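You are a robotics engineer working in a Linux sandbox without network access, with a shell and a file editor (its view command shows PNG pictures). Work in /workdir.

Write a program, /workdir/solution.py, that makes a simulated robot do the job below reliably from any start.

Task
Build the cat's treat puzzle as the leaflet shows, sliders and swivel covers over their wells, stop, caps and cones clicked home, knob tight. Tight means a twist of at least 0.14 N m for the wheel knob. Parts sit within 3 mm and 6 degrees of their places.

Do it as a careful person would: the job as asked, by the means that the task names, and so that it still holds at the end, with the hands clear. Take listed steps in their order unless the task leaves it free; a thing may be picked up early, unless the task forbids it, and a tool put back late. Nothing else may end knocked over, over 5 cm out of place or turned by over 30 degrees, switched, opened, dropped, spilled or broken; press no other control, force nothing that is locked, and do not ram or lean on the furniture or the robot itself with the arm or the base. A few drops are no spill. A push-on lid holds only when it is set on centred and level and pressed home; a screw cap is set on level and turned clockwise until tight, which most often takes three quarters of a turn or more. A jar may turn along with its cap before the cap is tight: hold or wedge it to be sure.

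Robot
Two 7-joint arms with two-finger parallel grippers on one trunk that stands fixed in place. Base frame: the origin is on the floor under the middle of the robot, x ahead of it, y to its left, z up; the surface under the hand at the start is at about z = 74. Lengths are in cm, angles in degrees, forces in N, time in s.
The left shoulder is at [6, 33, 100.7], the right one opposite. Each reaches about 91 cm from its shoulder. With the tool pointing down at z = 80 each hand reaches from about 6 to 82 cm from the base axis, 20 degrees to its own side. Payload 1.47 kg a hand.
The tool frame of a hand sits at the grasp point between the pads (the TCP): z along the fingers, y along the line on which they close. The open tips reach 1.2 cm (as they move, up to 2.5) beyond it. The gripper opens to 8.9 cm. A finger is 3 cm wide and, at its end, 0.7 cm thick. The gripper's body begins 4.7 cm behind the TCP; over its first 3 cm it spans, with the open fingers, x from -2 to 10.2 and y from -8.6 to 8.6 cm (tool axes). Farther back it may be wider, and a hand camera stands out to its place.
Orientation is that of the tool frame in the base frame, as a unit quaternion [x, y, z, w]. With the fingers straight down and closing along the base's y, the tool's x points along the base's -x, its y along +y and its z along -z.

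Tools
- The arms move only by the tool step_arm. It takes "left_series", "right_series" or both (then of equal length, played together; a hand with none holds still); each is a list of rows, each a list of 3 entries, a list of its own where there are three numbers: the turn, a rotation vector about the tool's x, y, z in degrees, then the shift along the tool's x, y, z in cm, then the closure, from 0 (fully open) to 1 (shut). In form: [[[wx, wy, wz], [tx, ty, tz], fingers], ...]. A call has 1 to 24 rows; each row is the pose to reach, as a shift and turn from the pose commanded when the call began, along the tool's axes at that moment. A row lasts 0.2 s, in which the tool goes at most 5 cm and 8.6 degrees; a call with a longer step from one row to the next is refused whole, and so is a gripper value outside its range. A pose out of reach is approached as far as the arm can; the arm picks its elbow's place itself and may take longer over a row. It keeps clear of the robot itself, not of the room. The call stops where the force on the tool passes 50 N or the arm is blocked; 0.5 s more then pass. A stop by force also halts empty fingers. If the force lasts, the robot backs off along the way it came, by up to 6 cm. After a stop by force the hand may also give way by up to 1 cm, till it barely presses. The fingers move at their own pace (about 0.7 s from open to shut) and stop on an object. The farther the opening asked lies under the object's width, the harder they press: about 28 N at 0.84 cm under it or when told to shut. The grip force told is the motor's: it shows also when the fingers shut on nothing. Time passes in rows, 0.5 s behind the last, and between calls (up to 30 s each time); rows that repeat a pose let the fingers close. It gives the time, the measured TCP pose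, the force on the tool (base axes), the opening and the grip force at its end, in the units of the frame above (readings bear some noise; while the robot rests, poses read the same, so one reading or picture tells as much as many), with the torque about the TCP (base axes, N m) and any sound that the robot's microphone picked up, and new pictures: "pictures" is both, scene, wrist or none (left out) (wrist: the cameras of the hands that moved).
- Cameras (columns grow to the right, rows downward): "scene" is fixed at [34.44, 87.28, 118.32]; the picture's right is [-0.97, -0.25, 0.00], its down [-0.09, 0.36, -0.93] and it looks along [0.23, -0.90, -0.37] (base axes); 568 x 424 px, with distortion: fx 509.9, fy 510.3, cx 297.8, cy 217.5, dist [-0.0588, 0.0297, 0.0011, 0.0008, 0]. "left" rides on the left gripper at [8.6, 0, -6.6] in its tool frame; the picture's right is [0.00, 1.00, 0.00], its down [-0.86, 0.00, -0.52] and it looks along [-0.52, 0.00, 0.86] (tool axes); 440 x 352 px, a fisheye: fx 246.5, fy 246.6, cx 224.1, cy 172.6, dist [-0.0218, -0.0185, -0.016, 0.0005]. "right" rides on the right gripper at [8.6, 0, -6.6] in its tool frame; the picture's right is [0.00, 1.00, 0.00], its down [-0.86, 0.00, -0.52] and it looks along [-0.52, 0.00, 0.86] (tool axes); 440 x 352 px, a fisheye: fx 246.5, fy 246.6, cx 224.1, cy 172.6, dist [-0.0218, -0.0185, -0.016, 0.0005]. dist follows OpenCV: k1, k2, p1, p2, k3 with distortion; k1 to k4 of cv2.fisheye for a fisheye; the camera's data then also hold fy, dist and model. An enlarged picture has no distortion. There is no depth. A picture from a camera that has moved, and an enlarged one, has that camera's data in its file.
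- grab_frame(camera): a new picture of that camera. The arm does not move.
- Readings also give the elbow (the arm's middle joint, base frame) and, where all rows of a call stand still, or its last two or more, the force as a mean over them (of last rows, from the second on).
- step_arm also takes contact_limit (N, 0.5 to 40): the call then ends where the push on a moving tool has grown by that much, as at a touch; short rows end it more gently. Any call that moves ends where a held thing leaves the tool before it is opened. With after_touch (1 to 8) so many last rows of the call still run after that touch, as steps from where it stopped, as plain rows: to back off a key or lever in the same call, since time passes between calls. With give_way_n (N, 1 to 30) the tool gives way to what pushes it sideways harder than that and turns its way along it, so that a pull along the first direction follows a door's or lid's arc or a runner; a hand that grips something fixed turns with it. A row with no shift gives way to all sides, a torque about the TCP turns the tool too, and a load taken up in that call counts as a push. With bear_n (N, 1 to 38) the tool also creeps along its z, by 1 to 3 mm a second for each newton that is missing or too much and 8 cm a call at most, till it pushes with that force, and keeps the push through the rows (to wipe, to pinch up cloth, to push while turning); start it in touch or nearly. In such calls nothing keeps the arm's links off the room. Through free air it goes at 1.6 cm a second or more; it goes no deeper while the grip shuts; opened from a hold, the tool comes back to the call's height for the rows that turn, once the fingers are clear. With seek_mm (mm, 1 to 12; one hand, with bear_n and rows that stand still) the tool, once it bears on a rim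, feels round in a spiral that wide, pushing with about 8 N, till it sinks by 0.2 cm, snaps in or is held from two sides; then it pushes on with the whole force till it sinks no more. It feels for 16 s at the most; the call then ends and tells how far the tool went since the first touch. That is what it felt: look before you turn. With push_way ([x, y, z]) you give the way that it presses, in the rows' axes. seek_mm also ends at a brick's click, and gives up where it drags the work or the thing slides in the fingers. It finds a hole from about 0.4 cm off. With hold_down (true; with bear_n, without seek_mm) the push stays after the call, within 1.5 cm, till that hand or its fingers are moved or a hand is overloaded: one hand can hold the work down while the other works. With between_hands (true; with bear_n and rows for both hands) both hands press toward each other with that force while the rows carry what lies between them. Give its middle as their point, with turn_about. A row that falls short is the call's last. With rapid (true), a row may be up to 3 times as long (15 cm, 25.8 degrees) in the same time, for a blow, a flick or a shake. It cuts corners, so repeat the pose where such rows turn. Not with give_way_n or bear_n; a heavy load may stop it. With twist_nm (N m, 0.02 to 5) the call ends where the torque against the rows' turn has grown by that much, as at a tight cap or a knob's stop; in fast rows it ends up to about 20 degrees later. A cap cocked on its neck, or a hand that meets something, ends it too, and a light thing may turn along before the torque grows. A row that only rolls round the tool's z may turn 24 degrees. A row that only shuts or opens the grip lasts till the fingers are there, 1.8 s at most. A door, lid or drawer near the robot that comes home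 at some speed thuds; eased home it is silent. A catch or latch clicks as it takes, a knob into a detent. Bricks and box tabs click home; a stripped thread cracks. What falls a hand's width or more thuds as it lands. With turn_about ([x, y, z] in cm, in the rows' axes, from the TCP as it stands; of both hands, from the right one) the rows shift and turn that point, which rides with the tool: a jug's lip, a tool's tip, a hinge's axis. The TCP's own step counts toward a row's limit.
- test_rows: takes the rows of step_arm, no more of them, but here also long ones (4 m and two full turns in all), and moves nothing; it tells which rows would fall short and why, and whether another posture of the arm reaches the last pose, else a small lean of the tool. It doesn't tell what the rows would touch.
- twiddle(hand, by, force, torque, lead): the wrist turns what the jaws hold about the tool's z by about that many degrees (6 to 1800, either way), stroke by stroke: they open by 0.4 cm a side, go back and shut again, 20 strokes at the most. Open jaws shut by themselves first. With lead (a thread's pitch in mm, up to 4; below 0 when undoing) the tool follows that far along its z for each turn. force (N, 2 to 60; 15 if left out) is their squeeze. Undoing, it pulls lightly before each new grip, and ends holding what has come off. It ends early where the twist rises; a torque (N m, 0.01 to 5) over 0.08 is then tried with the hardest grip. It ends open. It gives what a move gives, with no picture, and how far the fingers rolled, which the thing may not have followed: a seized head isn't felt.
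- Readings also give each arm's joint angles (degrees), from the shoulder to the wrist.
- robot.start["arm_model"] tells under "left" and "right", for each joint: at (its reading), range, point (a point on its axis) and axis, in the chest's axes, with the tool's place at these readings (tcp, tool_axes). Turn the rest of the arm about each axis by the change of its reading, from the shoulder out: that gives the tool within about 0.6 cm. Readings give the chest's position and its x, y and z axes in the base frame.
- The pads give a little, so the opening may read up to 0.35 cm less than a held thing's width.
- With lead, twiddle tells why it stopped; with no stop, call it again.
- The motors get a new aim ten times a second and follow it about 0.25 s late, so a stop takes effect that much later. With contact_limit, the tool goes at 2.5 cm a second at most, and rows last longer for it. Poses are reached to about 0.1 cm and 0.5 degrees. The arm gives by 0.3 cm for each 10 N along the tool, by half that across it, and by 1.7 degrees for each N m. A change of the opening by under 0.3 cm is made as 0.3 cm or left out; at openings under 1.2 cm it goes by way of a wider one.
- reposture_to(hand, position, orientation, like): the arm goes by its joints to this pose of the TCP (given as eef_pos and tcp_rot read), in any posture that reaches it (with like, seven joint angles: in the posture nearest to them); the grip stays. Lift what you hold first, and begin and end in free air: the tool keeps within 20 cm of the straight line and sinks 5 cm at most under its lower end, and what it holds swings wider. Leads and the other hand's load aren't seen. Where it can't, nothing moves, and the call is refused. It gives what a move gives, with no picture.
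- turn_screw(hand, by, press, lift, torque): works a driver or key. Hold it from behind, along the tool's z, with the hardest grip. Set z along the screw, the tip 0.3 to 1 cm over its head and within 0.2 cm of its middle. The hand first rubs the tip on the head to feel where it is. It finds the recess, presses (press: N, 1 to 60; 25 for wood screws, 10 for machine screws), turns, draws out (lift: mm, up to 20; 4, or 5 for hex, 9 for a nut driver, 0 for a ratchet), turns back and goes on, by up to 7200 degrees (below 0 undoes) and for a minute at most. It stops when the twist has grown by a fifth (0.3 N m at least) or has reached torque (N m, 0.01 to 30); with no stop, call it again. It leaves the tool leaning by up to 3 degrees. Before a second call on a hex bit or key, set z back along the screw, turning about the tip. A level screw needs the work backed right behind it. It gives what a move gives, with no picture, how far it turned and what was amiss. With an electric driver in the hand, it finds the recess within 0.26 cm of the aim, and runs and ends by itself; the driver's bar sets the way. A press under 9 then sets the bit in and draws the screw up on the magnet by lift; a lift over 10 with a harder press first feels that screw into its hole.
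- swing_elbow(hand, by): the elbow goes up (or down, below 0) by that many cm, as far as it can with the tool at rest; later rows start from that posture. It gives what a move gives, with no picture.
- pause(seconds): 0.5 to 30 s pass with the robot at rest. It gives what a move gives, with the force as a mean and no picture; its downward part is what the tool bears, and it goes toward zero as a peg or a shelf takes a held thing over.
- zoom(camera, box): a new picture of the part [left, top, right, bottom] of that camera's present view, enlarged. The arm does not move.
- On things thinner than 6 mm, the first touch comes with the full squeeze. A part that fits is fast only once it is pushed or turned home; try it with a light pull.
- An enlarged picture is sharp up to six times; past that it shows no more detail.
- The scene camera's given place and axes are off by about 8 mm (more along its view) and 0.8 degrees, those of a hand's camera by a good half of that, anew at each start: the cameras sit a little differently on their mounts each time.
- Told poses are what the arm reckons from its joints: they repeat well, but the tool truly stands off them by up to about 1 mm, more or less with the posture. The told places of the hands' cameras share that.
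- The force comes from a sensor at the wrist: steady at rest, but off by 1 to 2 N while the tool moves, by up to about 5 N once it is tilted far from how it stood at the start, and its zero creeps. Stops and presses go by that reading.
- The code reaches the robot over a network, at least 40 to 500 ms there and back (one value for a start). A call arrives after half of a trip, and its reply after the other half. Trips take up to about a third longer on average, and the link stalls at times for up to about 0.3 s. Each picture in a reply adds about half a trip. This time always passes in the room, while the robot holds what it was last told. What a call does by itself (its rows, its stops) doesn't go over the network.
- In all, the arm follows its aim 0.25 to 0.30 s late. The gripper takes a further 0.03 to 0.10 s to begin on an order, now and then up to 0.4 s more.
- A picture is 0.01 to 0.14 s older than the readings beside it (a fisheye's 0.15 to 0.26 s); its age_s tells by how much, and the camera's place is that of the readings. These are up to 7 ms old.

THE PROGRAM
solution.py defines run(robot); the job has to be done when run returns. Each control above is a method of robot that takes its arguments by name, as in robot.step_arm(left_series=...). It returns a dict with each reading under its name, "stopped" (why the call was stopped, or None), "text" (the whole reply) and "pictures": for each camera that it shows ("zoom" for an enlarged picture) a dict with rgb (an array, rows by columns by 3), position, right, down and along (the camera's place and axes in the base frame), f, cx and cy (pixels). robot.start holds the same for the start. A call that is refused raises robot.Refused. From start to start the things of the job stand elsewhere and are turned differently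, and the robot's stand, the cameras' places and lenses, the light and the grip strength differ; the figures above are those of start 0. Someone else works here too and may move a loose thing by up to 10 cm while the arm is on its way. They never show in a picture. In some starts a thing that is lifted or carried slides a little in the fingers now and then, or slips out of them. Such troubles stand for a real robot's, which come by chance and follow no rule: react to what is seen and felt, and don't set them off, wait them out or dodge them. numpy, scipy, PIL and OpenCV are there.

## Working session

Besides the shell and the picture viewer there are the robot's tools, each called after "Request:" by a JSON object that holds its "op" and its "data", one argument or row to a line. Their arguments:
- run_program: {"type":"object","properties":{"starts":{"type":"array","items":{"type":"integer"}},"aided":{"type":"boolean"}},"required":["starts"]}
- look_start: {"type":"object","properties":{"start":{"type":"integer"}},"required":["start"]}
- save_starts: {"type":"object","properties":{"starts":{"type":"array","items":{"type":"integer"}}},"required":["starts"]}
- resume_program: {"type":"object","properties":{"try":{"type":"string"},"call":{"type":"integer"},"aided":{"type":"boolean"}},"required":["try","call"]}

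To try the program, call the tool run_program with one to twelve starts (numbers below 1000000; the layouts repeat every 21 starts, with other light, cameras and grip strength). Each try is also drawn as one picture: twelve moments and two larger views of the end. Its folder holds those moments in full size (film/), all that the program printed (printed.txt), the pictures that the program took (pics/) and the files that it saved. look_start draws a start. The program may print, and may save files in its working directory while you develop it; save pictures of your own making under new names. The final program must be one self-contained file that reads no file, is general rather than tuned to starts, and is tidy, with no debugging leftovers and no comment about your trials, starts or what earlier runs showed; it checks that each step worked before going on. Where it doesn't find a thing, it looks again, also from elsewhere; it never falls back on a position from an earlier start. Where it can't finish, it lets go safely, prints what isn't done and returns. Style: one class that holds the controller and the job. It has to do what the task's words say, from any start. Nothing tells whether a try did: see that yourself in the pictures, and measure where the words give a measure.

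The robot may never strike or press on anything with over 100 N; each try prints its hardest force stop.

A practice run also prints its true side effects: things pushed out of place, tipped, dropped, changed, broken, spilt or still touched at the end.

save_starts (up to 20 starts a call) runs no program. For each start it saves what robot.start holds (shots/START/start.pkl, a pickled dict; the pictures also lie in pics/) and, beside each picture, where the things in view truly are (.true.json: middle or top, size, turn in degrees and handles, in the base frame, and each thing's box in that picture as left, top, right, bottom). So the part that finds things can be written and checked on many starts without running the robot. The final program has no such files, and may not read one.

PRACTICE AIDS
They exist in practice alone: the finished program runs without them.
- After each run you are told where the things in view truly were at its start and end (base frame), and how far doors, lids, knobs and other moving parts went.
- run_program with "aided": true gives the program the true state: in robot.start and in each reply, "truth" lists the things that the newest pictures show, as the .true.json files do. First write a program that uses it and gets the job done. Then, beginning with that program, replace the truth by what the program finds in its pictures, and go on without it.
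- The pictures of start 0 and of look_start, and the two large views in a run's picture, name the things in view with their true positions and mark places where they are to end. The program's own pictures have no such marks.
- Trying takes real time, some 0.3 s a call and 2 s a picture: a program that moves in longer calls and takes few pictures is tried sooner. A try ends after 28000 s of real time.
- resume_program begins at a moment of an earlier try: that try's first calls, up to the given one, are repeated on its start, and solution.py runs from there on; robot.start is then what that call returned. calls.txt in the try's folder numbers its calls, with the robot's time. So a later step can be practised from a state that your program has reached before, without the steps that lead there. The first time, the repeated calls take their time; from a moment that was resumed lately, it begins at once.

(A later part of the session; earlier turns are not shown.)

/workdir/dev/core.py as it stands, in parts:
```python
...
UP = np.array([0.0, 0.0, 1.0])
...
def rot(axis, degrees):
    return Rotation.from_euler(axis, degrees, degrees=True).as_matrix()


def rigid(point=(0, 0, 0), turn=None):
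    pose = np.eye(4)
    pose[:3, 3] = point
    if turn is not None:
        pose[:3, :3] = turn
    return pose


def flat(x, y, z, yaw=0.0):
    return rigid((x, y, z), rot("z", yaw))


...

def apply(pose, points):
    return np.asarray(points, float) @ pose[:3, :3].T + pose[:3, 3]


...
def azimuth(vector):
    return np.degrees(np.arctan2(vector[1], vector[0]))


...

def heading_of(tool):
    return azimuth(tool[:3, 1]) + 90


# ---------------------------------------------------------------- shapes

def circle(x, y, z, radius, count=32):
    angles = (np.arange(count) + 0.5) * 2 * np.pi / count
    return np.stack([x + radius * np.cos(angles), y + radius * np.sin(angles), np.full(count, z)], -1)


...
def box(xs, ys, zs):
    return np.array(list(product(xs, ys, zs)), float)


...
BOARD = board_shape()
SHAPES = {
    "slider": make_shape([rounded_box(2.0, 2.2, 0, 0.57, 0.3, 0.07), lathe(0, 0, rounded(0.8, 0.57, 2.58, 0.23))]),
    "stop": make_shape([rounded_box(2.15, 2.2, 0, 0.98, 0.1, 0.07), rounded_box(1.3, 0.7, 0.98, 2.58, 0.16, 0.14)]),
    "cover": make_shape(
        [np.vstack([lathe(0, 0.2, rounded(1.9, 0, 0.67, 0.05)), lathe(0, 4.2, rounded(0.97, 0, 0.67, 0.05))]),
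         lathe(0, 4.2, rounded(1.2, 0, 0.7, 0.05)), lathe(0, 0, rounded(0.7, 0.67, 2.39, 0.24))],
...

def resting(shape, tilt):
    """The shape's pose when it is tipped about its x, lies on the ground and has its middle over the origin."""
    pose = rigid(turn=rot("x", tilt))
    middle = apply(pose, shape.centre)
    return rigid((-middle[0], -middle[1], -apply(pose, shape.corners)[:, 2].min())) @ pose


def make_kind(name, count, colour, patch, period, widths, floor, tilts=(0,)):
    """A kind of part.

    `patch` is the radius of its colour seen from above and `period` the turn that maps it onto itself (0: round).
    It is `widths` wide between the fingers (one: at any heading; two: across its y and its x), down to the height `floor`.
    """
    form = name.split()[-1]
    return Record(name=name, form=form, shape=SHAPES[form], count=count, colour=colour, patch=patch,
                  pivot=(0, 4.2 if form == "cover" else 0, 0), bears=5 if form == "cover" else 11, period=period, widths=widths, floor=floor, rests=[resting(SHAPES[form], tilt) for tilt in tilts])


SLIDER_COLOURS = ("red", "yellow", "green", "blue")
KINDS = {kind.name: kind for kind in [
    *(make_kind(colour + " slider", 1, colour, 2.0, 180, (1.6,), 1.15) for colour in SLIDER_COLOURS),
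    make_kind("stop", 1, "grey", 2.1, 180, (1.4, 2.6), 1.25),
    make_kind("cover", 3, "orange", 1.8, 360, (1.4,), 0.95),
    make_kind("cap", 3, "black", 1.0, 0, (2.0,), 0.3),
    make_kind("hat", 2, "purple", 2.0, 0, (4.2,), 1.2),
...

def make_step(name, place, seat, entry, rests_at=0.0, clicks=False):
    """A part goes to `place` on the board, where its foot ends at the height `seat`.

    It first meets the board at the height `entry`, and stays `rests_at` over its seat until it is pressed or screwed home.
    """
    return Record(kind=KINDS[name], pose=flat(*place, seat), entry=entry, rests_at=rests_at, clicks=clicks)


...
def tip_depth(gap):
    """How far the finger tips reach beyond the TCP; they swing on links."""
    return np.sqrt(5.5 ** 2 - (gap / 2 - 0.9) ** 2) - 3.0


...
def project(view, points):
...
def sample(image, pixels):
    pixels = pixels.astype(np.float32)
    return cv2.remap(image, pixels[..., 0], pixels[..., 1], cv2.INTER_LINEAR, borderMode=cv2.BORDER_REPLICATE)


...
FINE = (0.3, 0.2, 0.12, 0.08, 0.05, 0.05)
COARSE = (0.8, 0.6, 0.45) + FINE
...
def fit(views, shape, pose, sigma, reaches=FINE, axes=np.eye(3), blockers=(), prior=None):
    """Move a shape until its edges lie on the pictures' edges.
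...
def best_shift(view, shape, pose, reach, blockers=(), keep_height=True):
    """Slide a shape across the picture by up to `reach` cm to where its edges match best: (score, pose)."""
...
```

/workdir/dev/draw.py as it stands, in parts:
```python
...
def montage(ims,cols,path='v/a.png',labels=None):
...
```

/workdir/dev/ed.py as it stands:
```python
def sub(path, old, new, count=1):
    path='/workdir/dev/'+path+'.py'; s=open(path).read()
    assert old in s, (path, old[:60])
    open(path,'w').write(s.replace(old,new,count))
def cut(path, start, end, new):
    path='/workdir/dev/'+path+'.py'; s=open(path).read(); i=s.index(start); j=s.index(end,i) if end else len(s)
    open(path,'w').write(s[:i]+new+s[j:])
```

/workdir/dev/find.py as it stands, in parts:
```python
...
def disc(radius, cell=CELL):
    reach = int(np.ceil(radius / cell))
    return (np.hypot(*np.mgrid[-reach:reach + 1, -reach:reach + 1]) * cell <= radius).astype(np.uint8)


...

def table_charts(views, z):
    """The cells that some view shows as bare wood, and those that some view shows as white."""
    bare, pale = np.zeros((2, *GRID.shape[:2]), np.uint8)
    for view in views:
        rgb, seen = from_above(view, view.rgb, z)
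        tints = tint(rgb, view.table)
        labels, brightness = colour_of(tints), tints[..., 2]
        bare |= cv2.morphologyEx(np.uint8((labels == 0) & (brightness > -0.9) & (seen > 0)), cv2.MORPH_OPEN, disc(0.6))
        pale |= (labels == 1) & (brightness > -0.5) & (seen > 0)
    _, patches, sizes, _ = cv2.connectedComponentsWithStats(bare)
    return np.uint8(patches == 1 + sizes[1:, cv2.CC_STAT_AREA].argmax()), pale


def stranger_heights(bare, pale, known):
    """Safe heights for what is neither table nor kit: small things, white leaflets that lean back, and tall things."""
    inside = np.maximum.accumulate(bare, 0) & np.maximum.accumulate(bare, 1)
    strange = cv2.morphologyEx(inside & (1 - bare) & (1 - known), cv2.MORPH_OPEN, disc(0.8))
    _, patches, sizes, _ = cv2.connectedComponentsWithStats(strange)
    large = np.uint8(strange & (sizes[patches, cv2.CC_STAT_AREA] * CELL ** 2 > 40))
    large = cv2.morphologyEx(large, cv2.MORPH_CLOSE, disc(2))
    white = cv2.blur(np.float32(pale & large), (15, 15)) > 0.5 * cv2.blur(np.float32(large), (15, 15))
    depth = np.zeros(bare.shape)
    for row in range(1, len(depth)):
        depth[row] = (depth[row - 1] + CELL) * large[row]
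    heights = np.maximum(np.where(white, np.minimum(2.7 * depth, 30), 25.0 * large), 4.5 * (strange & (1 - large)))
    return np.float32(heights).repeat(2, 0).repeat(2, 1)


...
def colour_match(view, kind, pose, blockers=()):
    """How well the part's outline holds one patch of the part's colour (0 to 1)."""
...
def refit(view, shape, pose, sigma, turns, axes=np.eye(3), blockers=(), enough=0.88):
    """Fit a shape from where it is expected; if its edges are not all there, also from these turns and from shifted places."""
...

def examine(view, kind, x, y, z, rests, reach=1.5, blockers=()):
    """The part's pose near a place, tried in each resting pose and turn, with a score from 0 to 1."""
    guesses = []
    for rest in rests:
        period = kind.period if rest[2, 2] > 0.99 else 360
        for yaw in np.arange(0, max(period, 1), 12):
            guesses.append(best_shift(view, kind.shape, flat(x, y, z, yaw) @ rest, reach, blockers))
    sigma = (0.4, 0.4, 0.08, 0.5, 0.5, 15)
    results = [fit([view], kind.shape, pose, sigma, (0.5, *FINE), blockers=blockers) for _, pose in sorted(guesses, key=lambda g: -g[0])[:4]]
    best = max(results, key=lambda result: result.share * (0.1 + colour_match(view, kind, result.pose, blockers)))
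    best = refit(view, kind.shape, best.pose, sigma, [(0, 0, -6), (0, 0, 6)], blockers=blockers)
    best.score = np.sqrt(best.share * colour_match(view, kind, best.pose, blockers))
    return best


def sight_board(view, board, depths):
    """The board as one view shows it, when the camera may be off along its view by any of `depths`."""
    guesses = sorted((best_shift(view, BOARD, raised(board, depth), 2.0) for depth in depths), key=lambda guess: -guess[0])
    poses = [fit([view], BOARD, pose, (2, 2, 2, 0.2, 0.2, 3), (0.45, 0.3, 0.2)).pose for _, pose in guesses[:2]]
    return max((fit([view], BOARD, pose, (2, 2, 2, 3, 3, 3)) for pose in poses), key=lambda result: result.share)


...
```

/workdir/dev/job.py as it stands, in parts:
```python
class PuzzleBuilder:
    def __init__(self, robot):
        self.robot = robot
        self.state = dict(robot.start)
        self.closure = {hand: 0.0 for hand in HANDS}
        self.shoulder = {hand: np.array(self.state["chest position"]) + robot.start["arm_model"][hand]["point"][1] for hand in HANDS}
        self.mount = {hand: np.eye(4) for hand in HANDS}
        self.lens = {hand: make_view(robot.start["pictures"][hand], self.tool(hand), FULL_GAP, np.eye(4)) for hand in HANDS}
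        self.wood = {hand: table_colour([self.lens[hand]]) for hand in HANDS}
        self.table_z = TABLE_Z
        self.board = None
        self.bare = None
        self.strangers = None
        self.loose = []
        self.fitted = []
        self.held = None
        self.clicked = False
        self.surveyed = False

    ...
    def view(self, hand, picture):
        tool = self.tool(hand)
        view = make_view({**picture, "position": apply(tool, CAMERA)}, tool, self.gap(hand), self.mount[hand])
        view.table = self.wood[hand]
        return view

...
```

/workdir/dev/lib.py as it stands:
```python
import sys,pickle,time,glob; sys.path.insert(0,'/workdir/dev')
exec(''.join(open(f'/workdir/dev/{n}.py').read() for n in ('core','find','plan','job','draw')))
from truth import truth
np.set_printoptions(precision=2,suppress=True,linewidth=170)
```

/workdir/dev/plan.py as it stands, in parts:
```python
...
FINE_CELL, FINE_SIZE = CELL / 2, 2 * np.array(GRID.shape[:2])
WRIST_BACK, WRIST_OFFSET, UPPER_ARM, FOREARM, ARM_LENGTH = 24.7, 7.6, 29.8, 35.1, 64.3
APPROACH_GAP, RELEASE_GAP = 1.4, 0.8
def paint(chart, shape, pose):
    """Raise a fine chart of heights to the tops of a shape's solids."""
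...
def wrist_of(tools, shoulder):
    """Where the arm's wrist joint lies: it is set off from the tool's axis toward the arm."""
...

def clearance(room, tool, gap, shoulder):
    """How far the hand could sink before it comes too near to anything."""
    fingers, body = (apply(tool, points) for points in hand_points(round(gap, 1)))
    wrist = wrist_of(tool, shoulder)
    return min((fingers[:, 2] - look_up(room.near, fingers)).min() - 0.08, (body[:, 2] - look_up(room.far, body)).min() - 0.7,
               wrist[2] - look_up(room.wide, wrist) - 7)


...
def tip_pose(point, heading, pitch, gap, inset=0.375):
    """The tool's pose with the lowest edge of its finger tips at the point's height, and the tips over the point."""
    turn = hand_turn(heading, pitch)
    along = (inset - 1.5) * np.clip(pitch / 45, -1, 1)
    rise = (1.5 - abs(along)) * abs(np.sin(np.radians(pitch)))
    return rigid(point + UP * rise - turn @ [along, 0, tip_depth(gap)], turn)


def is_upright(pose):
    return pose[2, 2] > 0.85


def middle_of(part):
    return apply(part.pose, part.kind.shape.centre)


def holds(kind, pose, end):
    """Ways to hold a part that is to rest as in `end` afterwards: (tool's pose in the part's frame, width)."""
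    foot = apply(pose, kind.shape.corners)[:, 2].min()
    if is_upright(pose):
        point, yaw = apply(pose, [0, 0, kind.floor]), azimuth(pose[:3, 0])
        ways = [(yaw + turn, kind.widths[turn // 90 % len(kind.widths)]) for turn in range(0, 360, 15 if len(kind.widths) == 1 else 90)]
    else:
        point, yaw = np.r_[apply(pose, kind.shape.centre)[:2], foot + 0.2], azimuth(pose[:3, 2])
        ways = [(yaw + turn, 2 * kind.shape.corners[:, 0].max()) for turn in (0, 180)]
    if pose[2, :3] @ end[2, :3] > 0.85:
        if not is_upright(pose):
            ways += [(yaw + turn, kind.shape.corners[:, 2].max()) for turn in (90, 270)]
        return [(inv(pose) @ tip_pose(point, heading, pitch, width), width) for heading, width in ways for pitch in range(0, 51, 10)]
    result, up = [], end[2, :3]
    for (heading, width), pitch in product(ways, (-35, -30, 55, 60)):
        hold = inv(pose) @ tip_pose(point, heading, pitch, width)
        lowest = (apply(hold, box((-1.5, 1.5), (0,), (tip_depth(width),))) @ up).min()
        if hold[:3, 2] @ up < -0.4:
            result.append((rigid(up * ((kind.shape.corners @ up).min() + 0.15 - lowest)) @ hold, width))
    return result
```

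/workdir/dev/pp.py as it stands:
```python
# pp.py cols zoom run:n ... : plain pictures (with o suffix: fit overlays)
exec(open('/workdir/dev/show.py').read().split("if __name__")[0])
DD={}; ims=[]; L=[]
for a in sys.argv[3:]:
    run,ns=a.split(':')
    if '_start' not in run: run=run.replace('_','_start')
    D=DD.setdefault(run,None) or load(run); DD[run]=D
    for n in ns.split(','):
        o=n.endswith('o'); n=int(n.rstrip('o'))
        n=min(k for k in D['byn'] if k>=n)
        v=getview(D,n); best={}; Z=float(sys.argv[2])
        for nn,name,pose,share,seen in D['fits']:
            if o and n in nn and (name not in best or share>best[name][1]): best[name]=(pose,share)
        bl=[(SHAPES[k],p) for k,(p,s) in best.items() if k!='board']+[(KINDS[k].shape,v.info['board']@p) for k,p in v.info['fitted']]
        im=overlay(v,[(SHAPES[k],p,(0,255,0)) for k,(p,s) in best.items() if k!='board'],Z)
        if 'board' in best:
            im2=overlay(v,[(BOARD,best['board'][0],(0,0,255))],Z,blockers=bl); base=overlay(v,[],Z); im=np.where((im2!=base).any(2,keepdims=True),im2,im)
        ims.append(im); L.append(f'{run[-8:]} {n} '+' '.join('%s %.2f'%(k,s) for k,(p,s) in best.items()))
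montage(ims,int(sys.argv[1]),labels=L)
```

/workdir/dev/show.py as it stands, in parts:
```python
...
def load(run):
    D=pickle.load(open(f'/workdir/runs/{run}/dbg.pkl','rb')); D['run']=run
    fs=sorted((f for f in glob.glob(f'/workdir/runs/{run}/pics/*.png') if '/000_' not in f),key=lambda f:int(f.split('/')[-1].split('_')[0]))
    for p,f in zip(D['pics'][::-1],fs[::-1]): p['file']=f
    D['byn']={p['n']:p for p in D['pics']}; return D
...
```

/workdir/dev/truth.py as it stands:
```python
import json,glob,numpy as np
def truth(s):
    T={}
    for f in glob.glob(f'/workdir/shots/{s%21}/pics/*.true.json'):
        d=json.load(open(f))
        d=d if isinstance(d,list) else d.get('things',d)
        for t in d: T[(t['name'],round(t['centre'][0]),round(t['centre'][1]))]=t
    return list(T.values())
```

```bash
cd /workdir; f(){ sed -n "$2" runs/011_start$1/log.txt | sed 's/stops so far.*//' | cut -c1-150; }; f 6 '/== knob #2373/,/>> screw/p' | tail -16; echo; sed -n '865,874p' runs/011_start7/calls.txt | cut -c1-200;  f 7 '/== knob/,/>> screw/p' | grep -E "picked|LOWERED"; for s in 0 2 3 10; do f $s '/== knob/,/>> screw/p' | grep -E "LOWERED";done; f 3 '/== knob/,/>> review/p' | tail -14; f 10 '/== knob/,/>> review/p' | tail -12
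```

```text
 board #2384 [-0.00 -0.08 0.01][-0.0 -0.0 0.1] z 76.22 sh 0.58/617 x1
 #2385 r step  [77.11 0.34 83.71] F [-1.6 0.7 0.5] Tz -0.07 gap 2.97  
 held #2386 [0.01 -0.00 -0.00][0.0 0.1 -0.0] sh 0.96/45 x1
 board #2387 [-0.02 0.06 0.01][0.0 -0.0 -0.0] z 76.23 sh 0.60/528 x1
 #2388 r step  [77.17 0.31 83.65] F [-1.4 1.2 0.4] Tz -0.10 gap 2.97  
 #2389 r step contact=4 [77.16 0.33 83.04] F [-2.0 0.3 1.1] Tz -0.06 gap 2.97 TOUCH 
 #2390 r step  [77.16 0.33 83.05] F [-2.9 0.0 3.5] Tz -0.07 gap 2.97  
 #2391 r step  [77.16 0.32 83.04] F [-4.2 -0.8 5.7] Tz -0.07 gap 2.97  
 #2392 r step  [77.15 0.29 83.02] F [-3.3 -0.2 7.0] Tz -0.08 gap 2.97  
 #2393 r step  [77.12 0.24 82.71] F [-3.2 -0.6 6.0] Tz -0.10 gap 2.97  
 #2394 r step  [77.12 0.23 82.71] F [-3.0 0.1 7.4] Tz -0.08 gap 2.97  
 #2395 r step  [77.12 0.23 82.71] F [-4.1 -0.6 9.5] Tz -0.06 gap 2.97  
 #2396 r step  [77.12 0.23 82.70] F [-3.8 -0.4 12.2] Tz -0.07 gap 2.97  
 #2397 r step  [77.12 0.23 82.70] F [-0.4 1.3 6.7] Tz -0.05 gap 2.97  
 LOWERED knob True left 0.55 calls 9 gave(tool) [-0.08 0.05] board [0.08 -0.04] pitch 30 [3 61 35 67 -48 33 22]
 >> screw #2397

865 1518.4 s step_arm
866 1521.3 s step_arm
867 1522.4 s step_arm
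868 1523.5 s step_arm
869 1524.6 s step_arm
870 1525.7 s step_arm
871 1526.8 s step_arm
872 1528.5 s step_arm
873 1529.7 s step_arm
874 1531.3 s step_arm
 picked right final pitch 20 cost 3.8 gap 3.00 [27 31 -31 116 -7 32 80]
 LOWERED knob True left 0.80 calls 9 gave(tool) [-0.00 0.04] board [0.04 0.01] pitch 28 [11 45 5 86 -9 20 6]
 LOWERED knob True left 0.56 calls 8 gave(tool) [-0.09 0.06] board [-0.05 -0.10] pitch -0 [25 35 19 95 -14 52 15]
 LOWERED knob True left 0.55 calls 9 gave(tool) [-0.17 0.05] board [-0.12 -0.13] pitch 9 [28 52 8 66 -10 53 12]
 LOWERED knob True left 0.66 calls 8 gave(tool) [-0.06 0.10] board [-0.01 -0.12] pitch -1 [22 32 16 98 -11 52 9]
 LOWERED knob True left 0.65 calls 10 gave(tool) [-0.08 0.00] board [0.04 -0.07] pitch 20 [14 56 14 64 -15 40 3]
 #1160 r step  [53.36 0.82 81.66] F [0.1 0.6 -1.1] Tz -0.01 gap 4.05  
 #1161 r step  [53.62 0.65 81.75] F [0.0 1.1 -0.8] Tz -0.01 gap 4.05  
 #1162 r step  [53.35 0.61 81.73] F [-5.9 -1.7 1.2] Tz -0.01 gap 2.99  
 #1163 r step twist_n=0.08 [54.10 0.18 81.61] F [-0.2 -6.0 0.9] Tz 0.54 gap 2.96  
   twist 0.51
   twist 0.51
 #1164 r step  [54.08 0.16 81.61] F [-0.1 -5.7 0.4] Tz 0.48 gap 2.96  
   twist 0.45
 #1165 r step  [54.08 0.16 81.61] F [-0.1 0.3 -0.6] Tz 0.00 gap 3.77  
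 #1166 r step  [53.91 0.65 85.65] F [-0.4 0.8 -0.9] Tz 0.00 gap 3.77  
 #1167 r step  [54.16 0.14 88.11] F [0.1 0.7 -1.1] Tz 0.00 gap 6.97  
 board #1169 [-0.40 0.06 0.03][-0.0 -0.0 0.5] z 76.26 sh 0.69/1080 x5
 CHECK #1168 knob [-0.05 0.01 -0.02][0.0 -0.0 -25.4] True sh 0.92/48 x4
 >> review #1169
 #2320 r step  [76.08 -2.04 82.10] F [1.4 3.3 3.3] Tz 0.07 gap 4.00  
 #2321 r step  [75.65 -1.57 82.12] F [-7.8 6.0 6.2] Tz -0.03 gap 2.59  
 #2322 r step twist_n=0.08 [76.57 -2.93 82.12] F [7.8 -3.7 1.8] Tz 0.20 gap 2.56 stopped in row 3 (right hand): the torque grew by the amount asked; t
   twist 0.23
 #2323 r step  [76.55 -2.94 82.13] F [8.3 -3.1 1.8] Tz 0.27 gap 2.56  
   twist 0.31
 #2324 r step  [76.56 -2.95 82.14] F [2.2 1.8 1.9] Tz 0.11 gap 3.82  
 #2325 r step  [76.09 -2.18 86.04] F [1.9 1.6 1.7] Tz 0.09 gap 3.82  
 #2326 r step  [75.74 -5.14 88.19] F [2.2 1.7 1.9] Tz 0.11 gap 6.98  
 board #2328 [1.71 -0.09 -0.02][-0.0 0.0 -3.8] z 76.17 sh 0.62/969 x5
 CHECK #2327 knob [0.10 0.07 -0.01][0.0 -0.1 -168.2] True sh 0.85/39 x1
 >> review #2328
```

```bash
cd /workdir; python3 dev/pp.py 3 1 011_2:302,316,322,105,106,107o >/dev/null; cat dev/show.py | head -23 | cut -c1-200; python3 - <<'E'
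import pickle
exec(open('/workdir/dev/lib.py').read())
D=pickle.load(open('/workdir/runs/011_start2/dbg.pkl','rb'))
print([p['n'] for p in D['pics'] if 98<p['n']<113])
E
```

```text
# show.py run cols zoom n1 n2 ... : pictures with the last fits made on them
exec(open('/workdir/dev/lib.py').read())
def load(run):
    D=pickle.load(open(f'/workdir/runs/{run}/dbg.pkl','rb')); D['run']=run
    fs=sorted((f for f in glob.glob(f'/workdir/runs/{run}/pics/*.png') if '/000_' not in f),key=lambda f:int(f.split('/')[-1].split('_')[0]))
    for p,f in zip(D['pics'][::-1],fs[::-1]): p['file']=f
    D['byn']={p['n']:p for p in D['pics']}; return D
def getview(D,n):
    p=D['byn'][n]; f=p['file']
    v=make_view(dict(p['picture'],rgb=cv2.imread(f)[...,::-1]),p['tool'],p['gap'],p['mount']); v.table=p['wood']; v.info=p; v.n=n
    return v
if __name__=='__main__':
    D=load(sys.argv[1]); ims=[];L=[]
    for n in map(int,sys.argv[4:]):
        v=getview(D,n); best={}
        for ns,name,pose,share,seen in D['fits']:
            if n in ns and (name not in best or share>best[name][1]): best[name]=(pose,share)
        bl=[(SHAPES[k],p) for k,(p,s) in best.items() if k!='board']+[(KINDS[k].shape,v.info['board']@p) for k,p in v.info['fitted']]
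        im=overlay(v,[(SHAPES[k],p,(0,255,0)) for k,(p,s) in best.items() if k!='board']+[(v.hand,v.tool,(255,200,0))],float(sys.argv[3]))
        if 'board' in best:
            im2=overlay(v,[(BOARD,best['board'][0],(0,0,255))],float(sys.argv[3]),blockers=bl); base=overlay(v,[],float(sys.argv[3])); im=np.where((im2!=base).any(2,keepdims=True),im2,im)
        ims.append(im); L.append(f'{n} '+' '.join('%s %.2f'%(k,s) for k,(p,s) in best.items()))
    montage(ims,int(sys.argv[2]),labels=L)
[100, 106, 108, 110]
```

View /workdir/v/a.png

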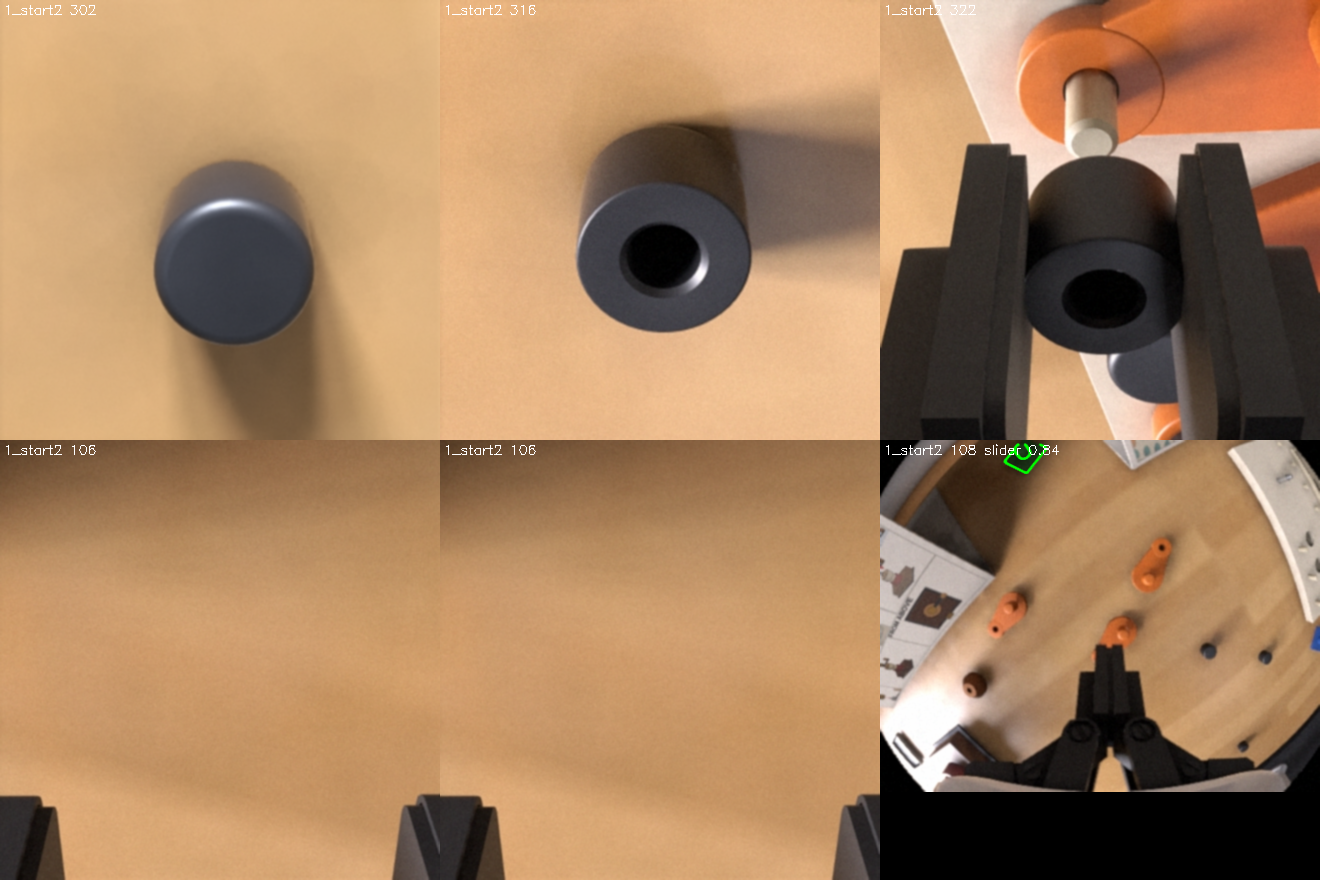

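```bash
cd /workdir; cat dev/lib.py; cat > dev/t8.py <<'E'
exec(open('/workdir/dev/show.py').read().split("if __name__")[0])
from types import SimpleNamespace
ims=[]
for s in (0,2,3,6,7,10):
    D=load(f'011_start{s}')
    h=D['strangers']; p=[p for p in D['pics'] if len(p['loose'])>15][0]
    h=paint(h.copy(),BOARD,p['board'])
    for k,pose in p['loose']: paint(h,KINDS[k].shape,pose)
    im=cv2.applyColorMap(np.uint8(np.sqrt((h-74).clip(0,30)/30)*255),cv2.COLORMAP_TURBO)
    im[D['bare'].repeat(2,0).repeat(2,1)==0]//=2
    if s==2: cv2.circle(im,(int((33.4+72)/.2),int((90.8-16)/.2)),10,(255,255,255),1)
    ims.append(cv2.resize(im[::-1,::-1],None,fx=.7,fy=.7))
montage(ims,3)
E
python3 dev/t8.py; python3 dev/pp.py 1 1 011_2:110 >/dev/null; cp v/a.png v/b.png; python3 dev/t8.py
```

```text
import sys,pickle,time,glob; sys.path.insert(0,'/workdir/dev')
exec(''.join(open(f'/workdir/dev/{n}.py').read() for n in ('core','find','plan','job','draw')))
from truth import truth
np.set_printoptions(precision=2,suppress=True,linewidth=170)
```

View /workdir/v/a.png

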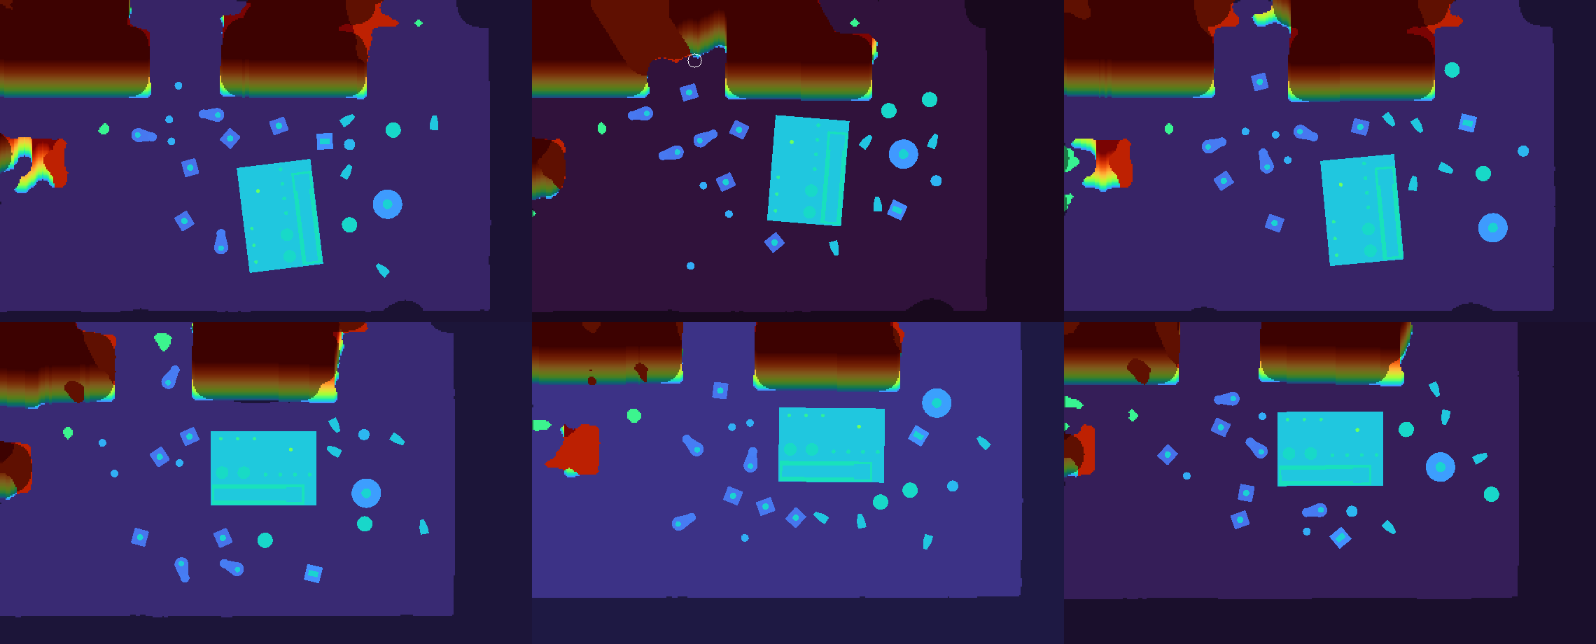

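View /workdir/runs/011_start2/pics/000_scene.png

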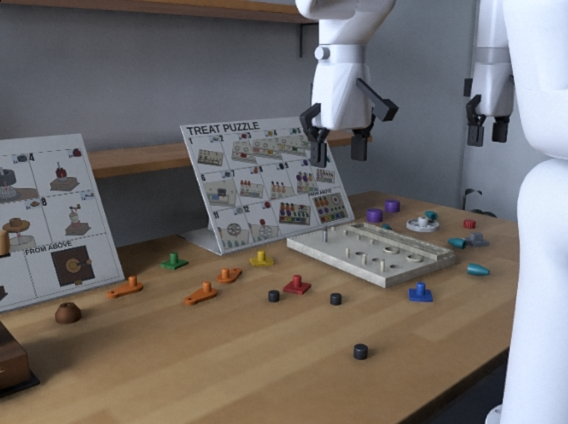

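```bash
cd /workdir; sed -n '/== red slider #1173/,/#1193/p' runs/011_start3/log.txt | sed 's/stops so far.*//' | cut -c1-140 | head -14;  sed -n '/== red slider #2/,/== yellow/p' runs/011_start6/log.txt | sed 's/stops so far.*//' | grep -vE "^ #" | cut -c1-140 | head -24; python3 dev/pp.py 4 1 011_3:1189o,1190o 011_6:53o,54o >/dev/null
```

```text
== red slider #1173 t=1921
 #1174 r step  [36.10 -39.83 108.19] F [-0.3 0.5 -1.0] Tz 0.00 gap 8.87  
 #1175 r repo  [36.05 -39.94 108.04] F [-0.3 0.6 -0.8] Tz -0.01 gap 8.87  
 parked right [38 -3 -7 136 0 32 -0]
 #1176 l step  [48.76 -12.34 86.68] F [-0.2 0.5 0.6] Tz -0.10 gap 7.00  
 board #1178 [-0.14 -0.01 0.04][-0.0 0.0 -0.2] z 76.25 sh 0.76/1122 x1
 CHECK #1177 red slider [15.58 -0.03 0.00][0.0 -0.1 179.9] False sh 1.00/16 x1
 >> adjust #1178
 #1179 l step  [49.96 -12.42 83.95] F [-0.6 -0.1 1.1] Tz -0.08 gap 2.99  
 #1180 l step contact=6 [49.89 -12.38 79.89] F [-0.1 -0.3 0.8] Tz -0.08 gap 2.99  
 #1181 l step  [49.90 -12.37 79.90] F [-0.1 -0.1 1.0] Tz -0.08 gap 1.60  
 #1182 l step  [49.90 -12.37 79.90] F [-0.2 -0.1 1.0] Tz -0.08 gap 1.60  
 #1183 l step contact=12 [46.07 -12.66 79.91] F [0.4 1.0 0.8] Tz -0.07 gap 1.60  
 #1184 l step  [46.07 -12.66 79.91] F [0.5 1.6 0.9] Tz -0.05 gap 1.60  
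== red slider #2 t=7
 parked left [9 18 19 94 -8 45 5]
calib right z 74.01 [-0.06 0.06 0.41][0.2 0.3 -0.1] [65.96 4.53 76.21]
 parked right [-14 57 61 69 -24 70 -71]
calib left z 74.05 [-0.48 -0.02 -0.09][0.1 0.1 -0.0] [66.04 4.51 76.26]
stock 19 hat(50,-24)0.94 con(49,-41)0.94 hat(45,4)0.93 con(78,-16)0.92 con(71,-16)0.91 cap(68,29)0.90 con(74,-34)0.89 whe(59,-25)0.88 cov(37
 inspect #44 left [69.17 34.13 75.40] moved [-0.07 -0.05 0.08] score 0.97
 picked left final pitch 0 cost 0.7 gap 1.59 [-4 43 4 85 -3 52 -10]
 held #50 [-0.03 0.06 0.11][0.1 0.1 0.1] sh 0.90/87 x1
 board #51 [3.20 6.43 0.03][-0.0 -0.1 -0.6] z 76.30 sh 0.55/1506 x5
 held #53 [0.02 0.00 0.01][-0.0 0.1 0.2] sh 0.90/87 x1
!! see_board #54 RuntimeError('the board is not to be seen')
 >> recover #54
 >> put_aside #55
 parked left [29 17 -5 94 2 45 -1]
stock 19 hat(50,-24)0.95 con(49,-41)0.95 hat(45,4)0.94 con(78,-16)0.91 con(71,-16)0.91 con(74,-34)0.89 whe(59,-25)0.88 cov(37,28)0.88 sto(36
 parked right [7 -16 24 120 8 68 -6]
 inspect #84 left [56.00 -11.92 75.38] moved [-0.01 -0.08 0.07] score 0.97
 picked left final pitch 0 cost 1.3 gap 1.59 [28 54 22 69 -20 61 11]
 held #90 [-0.04 0.08 0.10][0.1 -0.4 0.6] sh 0.95/85 x1
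 board #91 [-0.01 -0.02 -0.03][-0.0 -0.0 0.1] z 76.23 sh 0.77/1184 x1
 held #93 [0.00 0.01 0.01][0.4 0.2 0.0] sh 1.00/83 x1
 board #94 [0.03 -0.02 0.04][-0.0 -0.0 0.0] z 76.26 sh 0.76/1076 x1
 LOWERED red slider True left 0.01 calls 1 gave(tool) [0.03 -0.04] board [0.02 0.05] pitch 0 [15 59 29 60 -26 67 -34]
```

View /workdir/v/a.png

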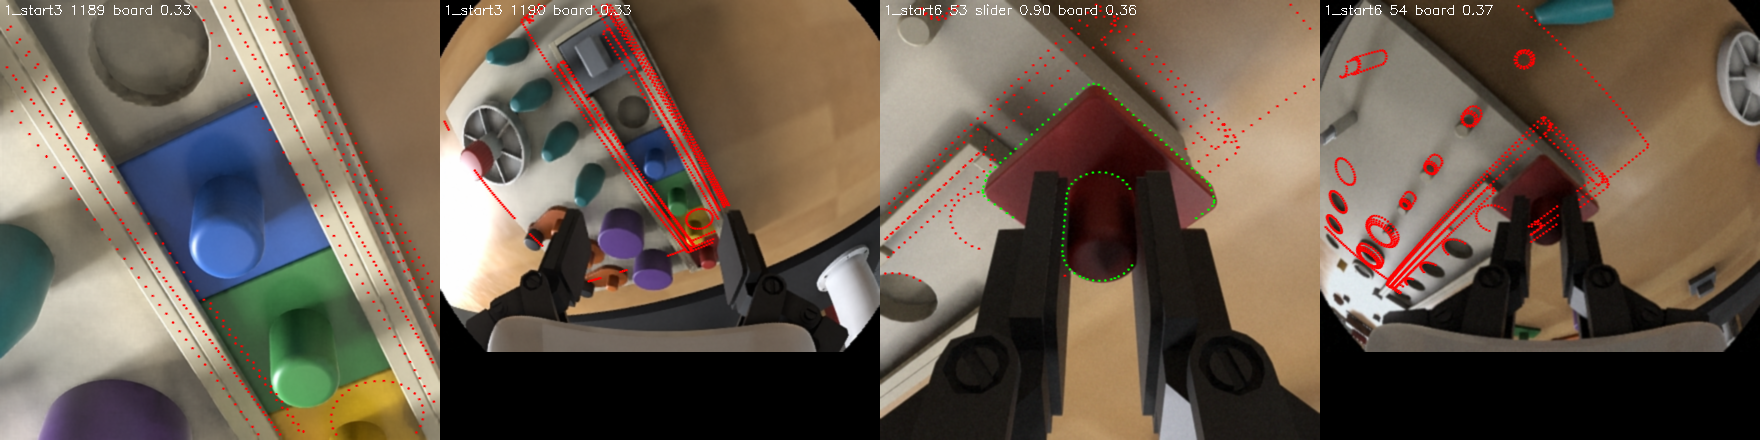

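```bash
cd /workdir; cp dev/job.py dev/job_v2.py; cp dev/plan.py dev/plan_v2.py; cp dev/find.py dev/find_v2.py; cp dev/core.py dev/core_v2.py; cat dev/ed.py dev/build.sh; python3 - <<'E'
exec(open('/workdir/dev/ed.py').read())
cut('core','def make_kind(','SLIDER_COLOURS = ','''def make_kind(name, count, colour, patch, period, widths, floor, lies=False, wall=0.0, hole=0.0):
    """A kind of part.

    `patch` is the radius of its colour seen from above and `period` the turn that maps it onto itself (0: round).
    It is `widths` wide between the fingers (one: at any heading; two: across its y and its x), down to the height `floor`.
    A drum, which can lie on its side, is straight up to the height `wall`; `lies` tells that it may do so from the outset.
    Where a drum's ends look alike, the lower one has a hole of the radius `hole`.
    """
    form = name.split()[-1]
    shape = SHAPES[form]
    upright, lying = resting(shape, 0), resting(shape, 90)
    leaning = [resting(shape, 20, spin) for spin in range(0, max(period, 1), 45)]
    return Record(name=name, form=form, shape=shape, count=count, colour=colour, patch=patch, period=period,
                  widths=widths, floor=floor, wall=wall, hole=hole, height=shape.corners[:, 2].max(),
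                  pivot=(0, 4.2 if form == "cover" else 0, 0), bears=11 if period == 0 else 5,
                  usual=[upright] + lies * [lying], rests=[upright] + bool(wall) * [lying], leans=leaning)


''')
cut('core','    make_kind("cap", 3','def make_step','''    make_kind("cap", 3, "black", 1.0, 0, (2.0,), 0.3, wall=1.45, hole=0.42),
    make_kind("hat", 2, "purple", 2.0, 0, (4.2,), 1.2, wall=2.6, hole=1.75),
    make_kind("cone", 4, "teal", 1.3, 0, (2.2,), 0.4, wall=1.85, lies=True),
    make_kind("wheel", 1, "grey", 3.8, 0, (2.6,), 1.45),
    make_kind("knob", 1, "red", 1.4, 0, (3.0,), 0.3, wall=1.6, hole=0.4)]}


''')
cut('core','def resting(','def make_kind','''def grounded(shape, turn):
    """The shape's pose when it is turned so, touches the ground and has its middle over the origin."""
    middle = turn @ shape.centre
    return rigid((-middle[0], -middle[1], -(shape.corners @ turn[2]).min()), turn)


def resting(shape, tilt, spin=0):
    """The shape's pose on the ground when it is spun about its axis and then tipped about x."""
    return grounded(shape, rot("x", tilt) @ rot("z", spin))


''')
sub('core','def apply(pose','''def tilt_of(pose):
    return np.degrees(np.arccos(np.clip(pose[2, 2], -1, 1)))


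def apply(pose''')
sub('core','def heading_of(tool):\n    return azimuth(tool[:3, 1]) + 90\n','def heading_of(tool):\n    return azimuth(tool[:3, 1]) + 90\n\n\ndef pitch_of(tool):\n    return np.degrees(np.arcsin(tool[2, 0]))\n')

# ---- find
sub('find','def table_charts(views, z):\n    """The cells that some view shows as bare wood, and those that some view shows as white."""','def table_charts(views, z, dimmest=-0.9):\n    """The cells that some view shows as bare wood, and those that some view shows as white."""')
sub('find','(brightness > -0.9)','(brightness > dimmest)')
sub('find','def stranger_heights(','''def filled(bare):
    """A chart of the bare table with the holes closed that small things leave in it."""
    return cv2.morphologyEx(np.pad(bare, 20), cv2.MORPH_CLOSE, disc(6))[20:-20, 20:-20]


def stranger_heights(''')
cut('find','def examine(','def sight_board','''def examine(view, kind, point, ground, rests, reach=1.5, blockers=(), level=True):
    """The pose of a part that shows near a point and rests on the height `ground`, with a score from 0 to 1.

    It is tried in each of the resting poses at each turn; unless it is `level`, it may also lean on something.
    """
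    eye, guesses = view.camera[:3, 3], []
    for rest in rests:
        x, y, _ = eye + (point - eye) * (ground + apply(rest, kind.shape.centre)[2] - eye[2]) / (point[2] - eye[2])
        for yaw in np.arange(0, max(kind.period, 1) if rest[2, 2] > 0.99 else 360, 12):
            guesses.append(best_shift(view, kind.shape, flat(x, y, ground, yaw) @ rest, reach, blockers))
    sigma, reaches = ((0.4, 0.4, 0.08, 0.5, 0.5, 15), (0.5, *FINE)) if level else ((0.6, 0.6, 0.7, 15, 15, 15), COARSE)
    results = [fit([view], kind.shape, pose, sigma, reaches, blockers=blockers)
               for _, pose in sorted(guesses, key=lambda guess: -guess[0])[:4 if level else 10]]
    best = max(results, key=lambda result: result.share * (0.1 + colour_match(view, kind, result.pose, blockers)))
    best = refit(view, kind.shape, best.pose, sigma, [(0, 0, -6), (0, 0, 6)], blockers=blockers)
    best.score = np.sqrt(best.share * colour_match(view, kind, best.pose, blockers)) * (best.seen > 8)
    return best


def shows_hole(view, kind, pose):
    """Whether the upper end of a standing drum is darker within the radius of its hole than round it."""
    radii = 0.7 * kind.hole, (kind.hole + kind.widths[0] / 2) / 2
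    inner, outer = (sample(view.rgb, project(view, apply(pose, circle(0, 0, kind.height, radius)))[None])[0].sum(1) for radius in radii)
    return np.median(inner / (outer + 0.01)) < 0.7


''')

# ---- plan
sub('plan','24.7, 7.6, 29.8, 35.1, 64.3','24.7, 7.6, 29.8, 35.1, 63.7')
sub('plan','def clearance(room','''def stretch_of(tool, shoulder):
    return norm(wrist_of(tool, shoulder) - shoulder)


def clearance(room''')
cut('plan','def is_upright(','def middle_of','''def is_upright(pose):
    return tilt_of(pose) < 38


''')
s=open('/workdir/dev/plan.py').read()
s=s[:s.index('def holds(')]+'''def settled(kind, pose):
    """The pose on a level ground, over the origin, in which a part rests with the same side up."""
    if tilt_of(pose) < 1:
        return grounded(kind.shape, pose[:3, :3])
    hinge = np.cross(UP, pose[:3, 2])
    tilt = 0 if is_upright(pose) else 90 if tilt_of(pose) < 142 else 180
    turn = Rotation.from_rotvec(hinge / (norm(hinge) + 1e-9) * np.radians(tilt - tilt_of(pose)))
    return grounded(kind.shape, turn.as_matrix() @ pose[:3, :3])


def pad_overlap(kind, hold, width):
    """Over what length the pads bear on a drum's wall."""
    along = apply(inv(hold), np.linspace((0, 0, 0), (0, 0, kind.wall), 30))
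    return kind.wall * np.mean((np.abs(along[:, 0]) < 1.5) & (np.abs(along[:, 2] - tip_depth(width) + 1.5) < 1.5))


def holds(kind, pose, end):
    """Ways to hold a part that is to rest as in `end` afterwards.

    Each has the tool's pose in the part's frame, the width between the fingers, a cost, and the height
    from which the part has to fall at the end because the finger tips stand out under it.
    """
    up = end[2, :3]
    if is_upright(pose) and is_upright(end):
        frame, point = np.eye(4), UP * kind.floor
        ways = [(turn, kind.widths[turn // 90 % len(kind.widths)]) for turn in range(0, 360, 15 if len(kind.widths) == 1 else 90)]
    else:
        frame, point = inv(pose), np.r_[apply(pose, kind.shape.centre)[:2], apply(pose, kind.shape.corners)[:, 2].min() + 0.2]
        ways = [(azimuth(pose[:3, 0]) + turn, kind.widths[0]) for turn in (90, 270)]
    if pose[2, :3] @ up > 0.78:
        if abs(up[2]) < 0.5:
            ways += [(heading + 90, kind.height) for heading, _ in ways]
        stances = [(pitch, 0) for pitch in range(0, 51, 10)] + list(product((0, 10), (-0.95, 0.95)))
        return [Record(tool=frame @ tip_pose(point + rot("z", heading)[:, 0] * aside, heading, pitch, width), width=width, cost=5 * abs(aside), fall=0)
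                for (heading, width), (pitch, aside) in product(ways, stances)]
    result = []
    for (heading, width), pitch in product(ways, (-35, -30, 55, 60)):
        tool = frame @ tip_pose(point, heading, pitch, width)
        spare = (apply(tool, box((-1.5, 1.5), (0,), (tip_depth(width),))) @ up).min() - (kind.shape.corners @ up).min() - 0.15
        tries = [Record(tool=rigid(-up * (spare + fall)) @ tool, width=width, cost=3 * fall, fall=fall) for fall in (0, 0.2, 0.4, 0.6)]
        result += [hold for hold in tries if tool[:3, 2] @ up < -0.4 and pad_overlap(kind, hold.tool, width) > 0.42][:1]
    return result
'''
open('/workdir/dev/plan.py','w').write(s)
E
python3 - <<'E'
exec(open('/workdir/dev/lib.py').read())
for n in ('cone','cap','knob','hat'):
    k=KINDS[n]
    for a,b in ((90,0),(180,90),(0,90),(90,180)):
        H=holds(k,resting(k.shape,a),resting(k.shape,b))
        print(n,a,b,[(round(pitch_of(resting(k.shape,a)@h.tool)),h.fall,round(pad_overlap(k,h.tool,h.width),2)) for h in H])
E
```

```text
def sub(path, old, new, count=1):
    path='/workdir/dev/'+path+'.py'; s=open(path).read()
    assert old in s, (path, old[:60])
    open(path,'w').write(s.replace(old,new,count))
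def cut(path, start, end, new):
    path='/workdir/dev/'+path+'.py'; s=open(path).read(); i=s.index(start); j=s.index(end,i) if end else len(s)
    open(path,'w').write(s[:i]+new+s[j:])
#!/bin/sh
# build.sh run-file
cd /workdir; cat dev/core.py dev/find.py dev/plan.py dev/job.py "$@" > solution.py
python3 -c "import ast;ast.parse(open('/workdir/solution.py').read())"
cone 90 0 [(55, 0, np.float64(0.62)), (60, 0, np.float64(0.74)), (-35, 0, np.float64(0.56)), (-30, 0, np.float64(0.68))]
cone 180 90 [(55, 0, np.float64(1.17)), (60, 0, np.float64(1.23)), (-35, 0, np.float64(1.11)), (-30, 0, np.float64(1.17))]
cone 0 90 [(-35, 0, np.float64(0.62)), (-30, 0, np.float64(0.68)), (55, 0, np.float64(0.56)), (60, 0, np.float64(0.68))]
cone 90 180 [(-35, 0, np.float64(1.11)), (-30, 0, np.float64(1.11)), (55, 0, np.float64(0.99)), (60, 0, np.float64(1.05))]
cap 90 0 [(55, 0.4, np.float64(0.53)), (60, 0.2, np.float64(0.48)), (-35, 0.6, np.float64(0.58)), (-30, 0.4, np.float64(0.48))]
cap 180 90 [(55, 0.2, np.float64(0.44)), (60, 0.2, np.float64(0.63)), (-35, 0.2, np.float64(0.44)), (-30, 0.2, np.float64(0.53))]
cap 0 90 [(-35, 0.4, np.float64(0.44)), (-30, 0.4, np.float64(0.48)), (55, 0.4, np.float64(0.58)), (60, 0.2, np.float64(0.48))]
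cap 90 180 [(-35, 0.4, np.float64(0.53)), (-30, 0.2, np.float64(0.44)), (55, 0.2, np.float64(0.48)), (60, 0, np.float64(0.44))]
knob 90 0 [(55, 0, np.float64(0.64)), (60, 0, np.float64(0.69)), (-35, 0, np.float64(0.85)), (-30, 0, np.float64(1.07))]
knob 180 90 [(55, 0, np.float64(1.07)), (60, 0, np.float64(1.33)), (-35, 0, np.float64(0.8)), (-30, 0, np.float64(0.85))]
knob 0 90 [(-35, 0, np.float64(0.64)), (-30, 0, np.float64(0.69)), (55, 0, np.float64(0.85)), (60, 0, np.float64(1.12))]
knob 90 180 [(-35, 0, np.float64(1.01)), (-30, 0, np.float64(1.28)), (55, 0, np.float64(0.85)), (60, 0, np.float64(0.91))]
hat 90 0 [(55, 0, np.float64(1.99)), (60, 0, np.float64(1.99)), (-35, 0, np.float64(2.34)), (-30, 0, np.float64(2.17))]
hat 180 90 [(55, 0, np.float64(2.43)), (60, 0, np.float64(2.34)), (-35, 0, np.float64(2.17)), (-30, 0, np.float64(2.17))]
hat 0 90 [(-35, 0, np.float64(1.99)), (-30, 0, np.float64(1.99)), (55, 0, np.float64(2.25)), (60, 0, np.float64(2.08))]
hat 90 180 [(-35, 0, np.float64(2.51)), (-30, 0, np.float64(2.43)), (55, 0, np.float64(2.25)), (60, 0, np.float64(2.17))]
```

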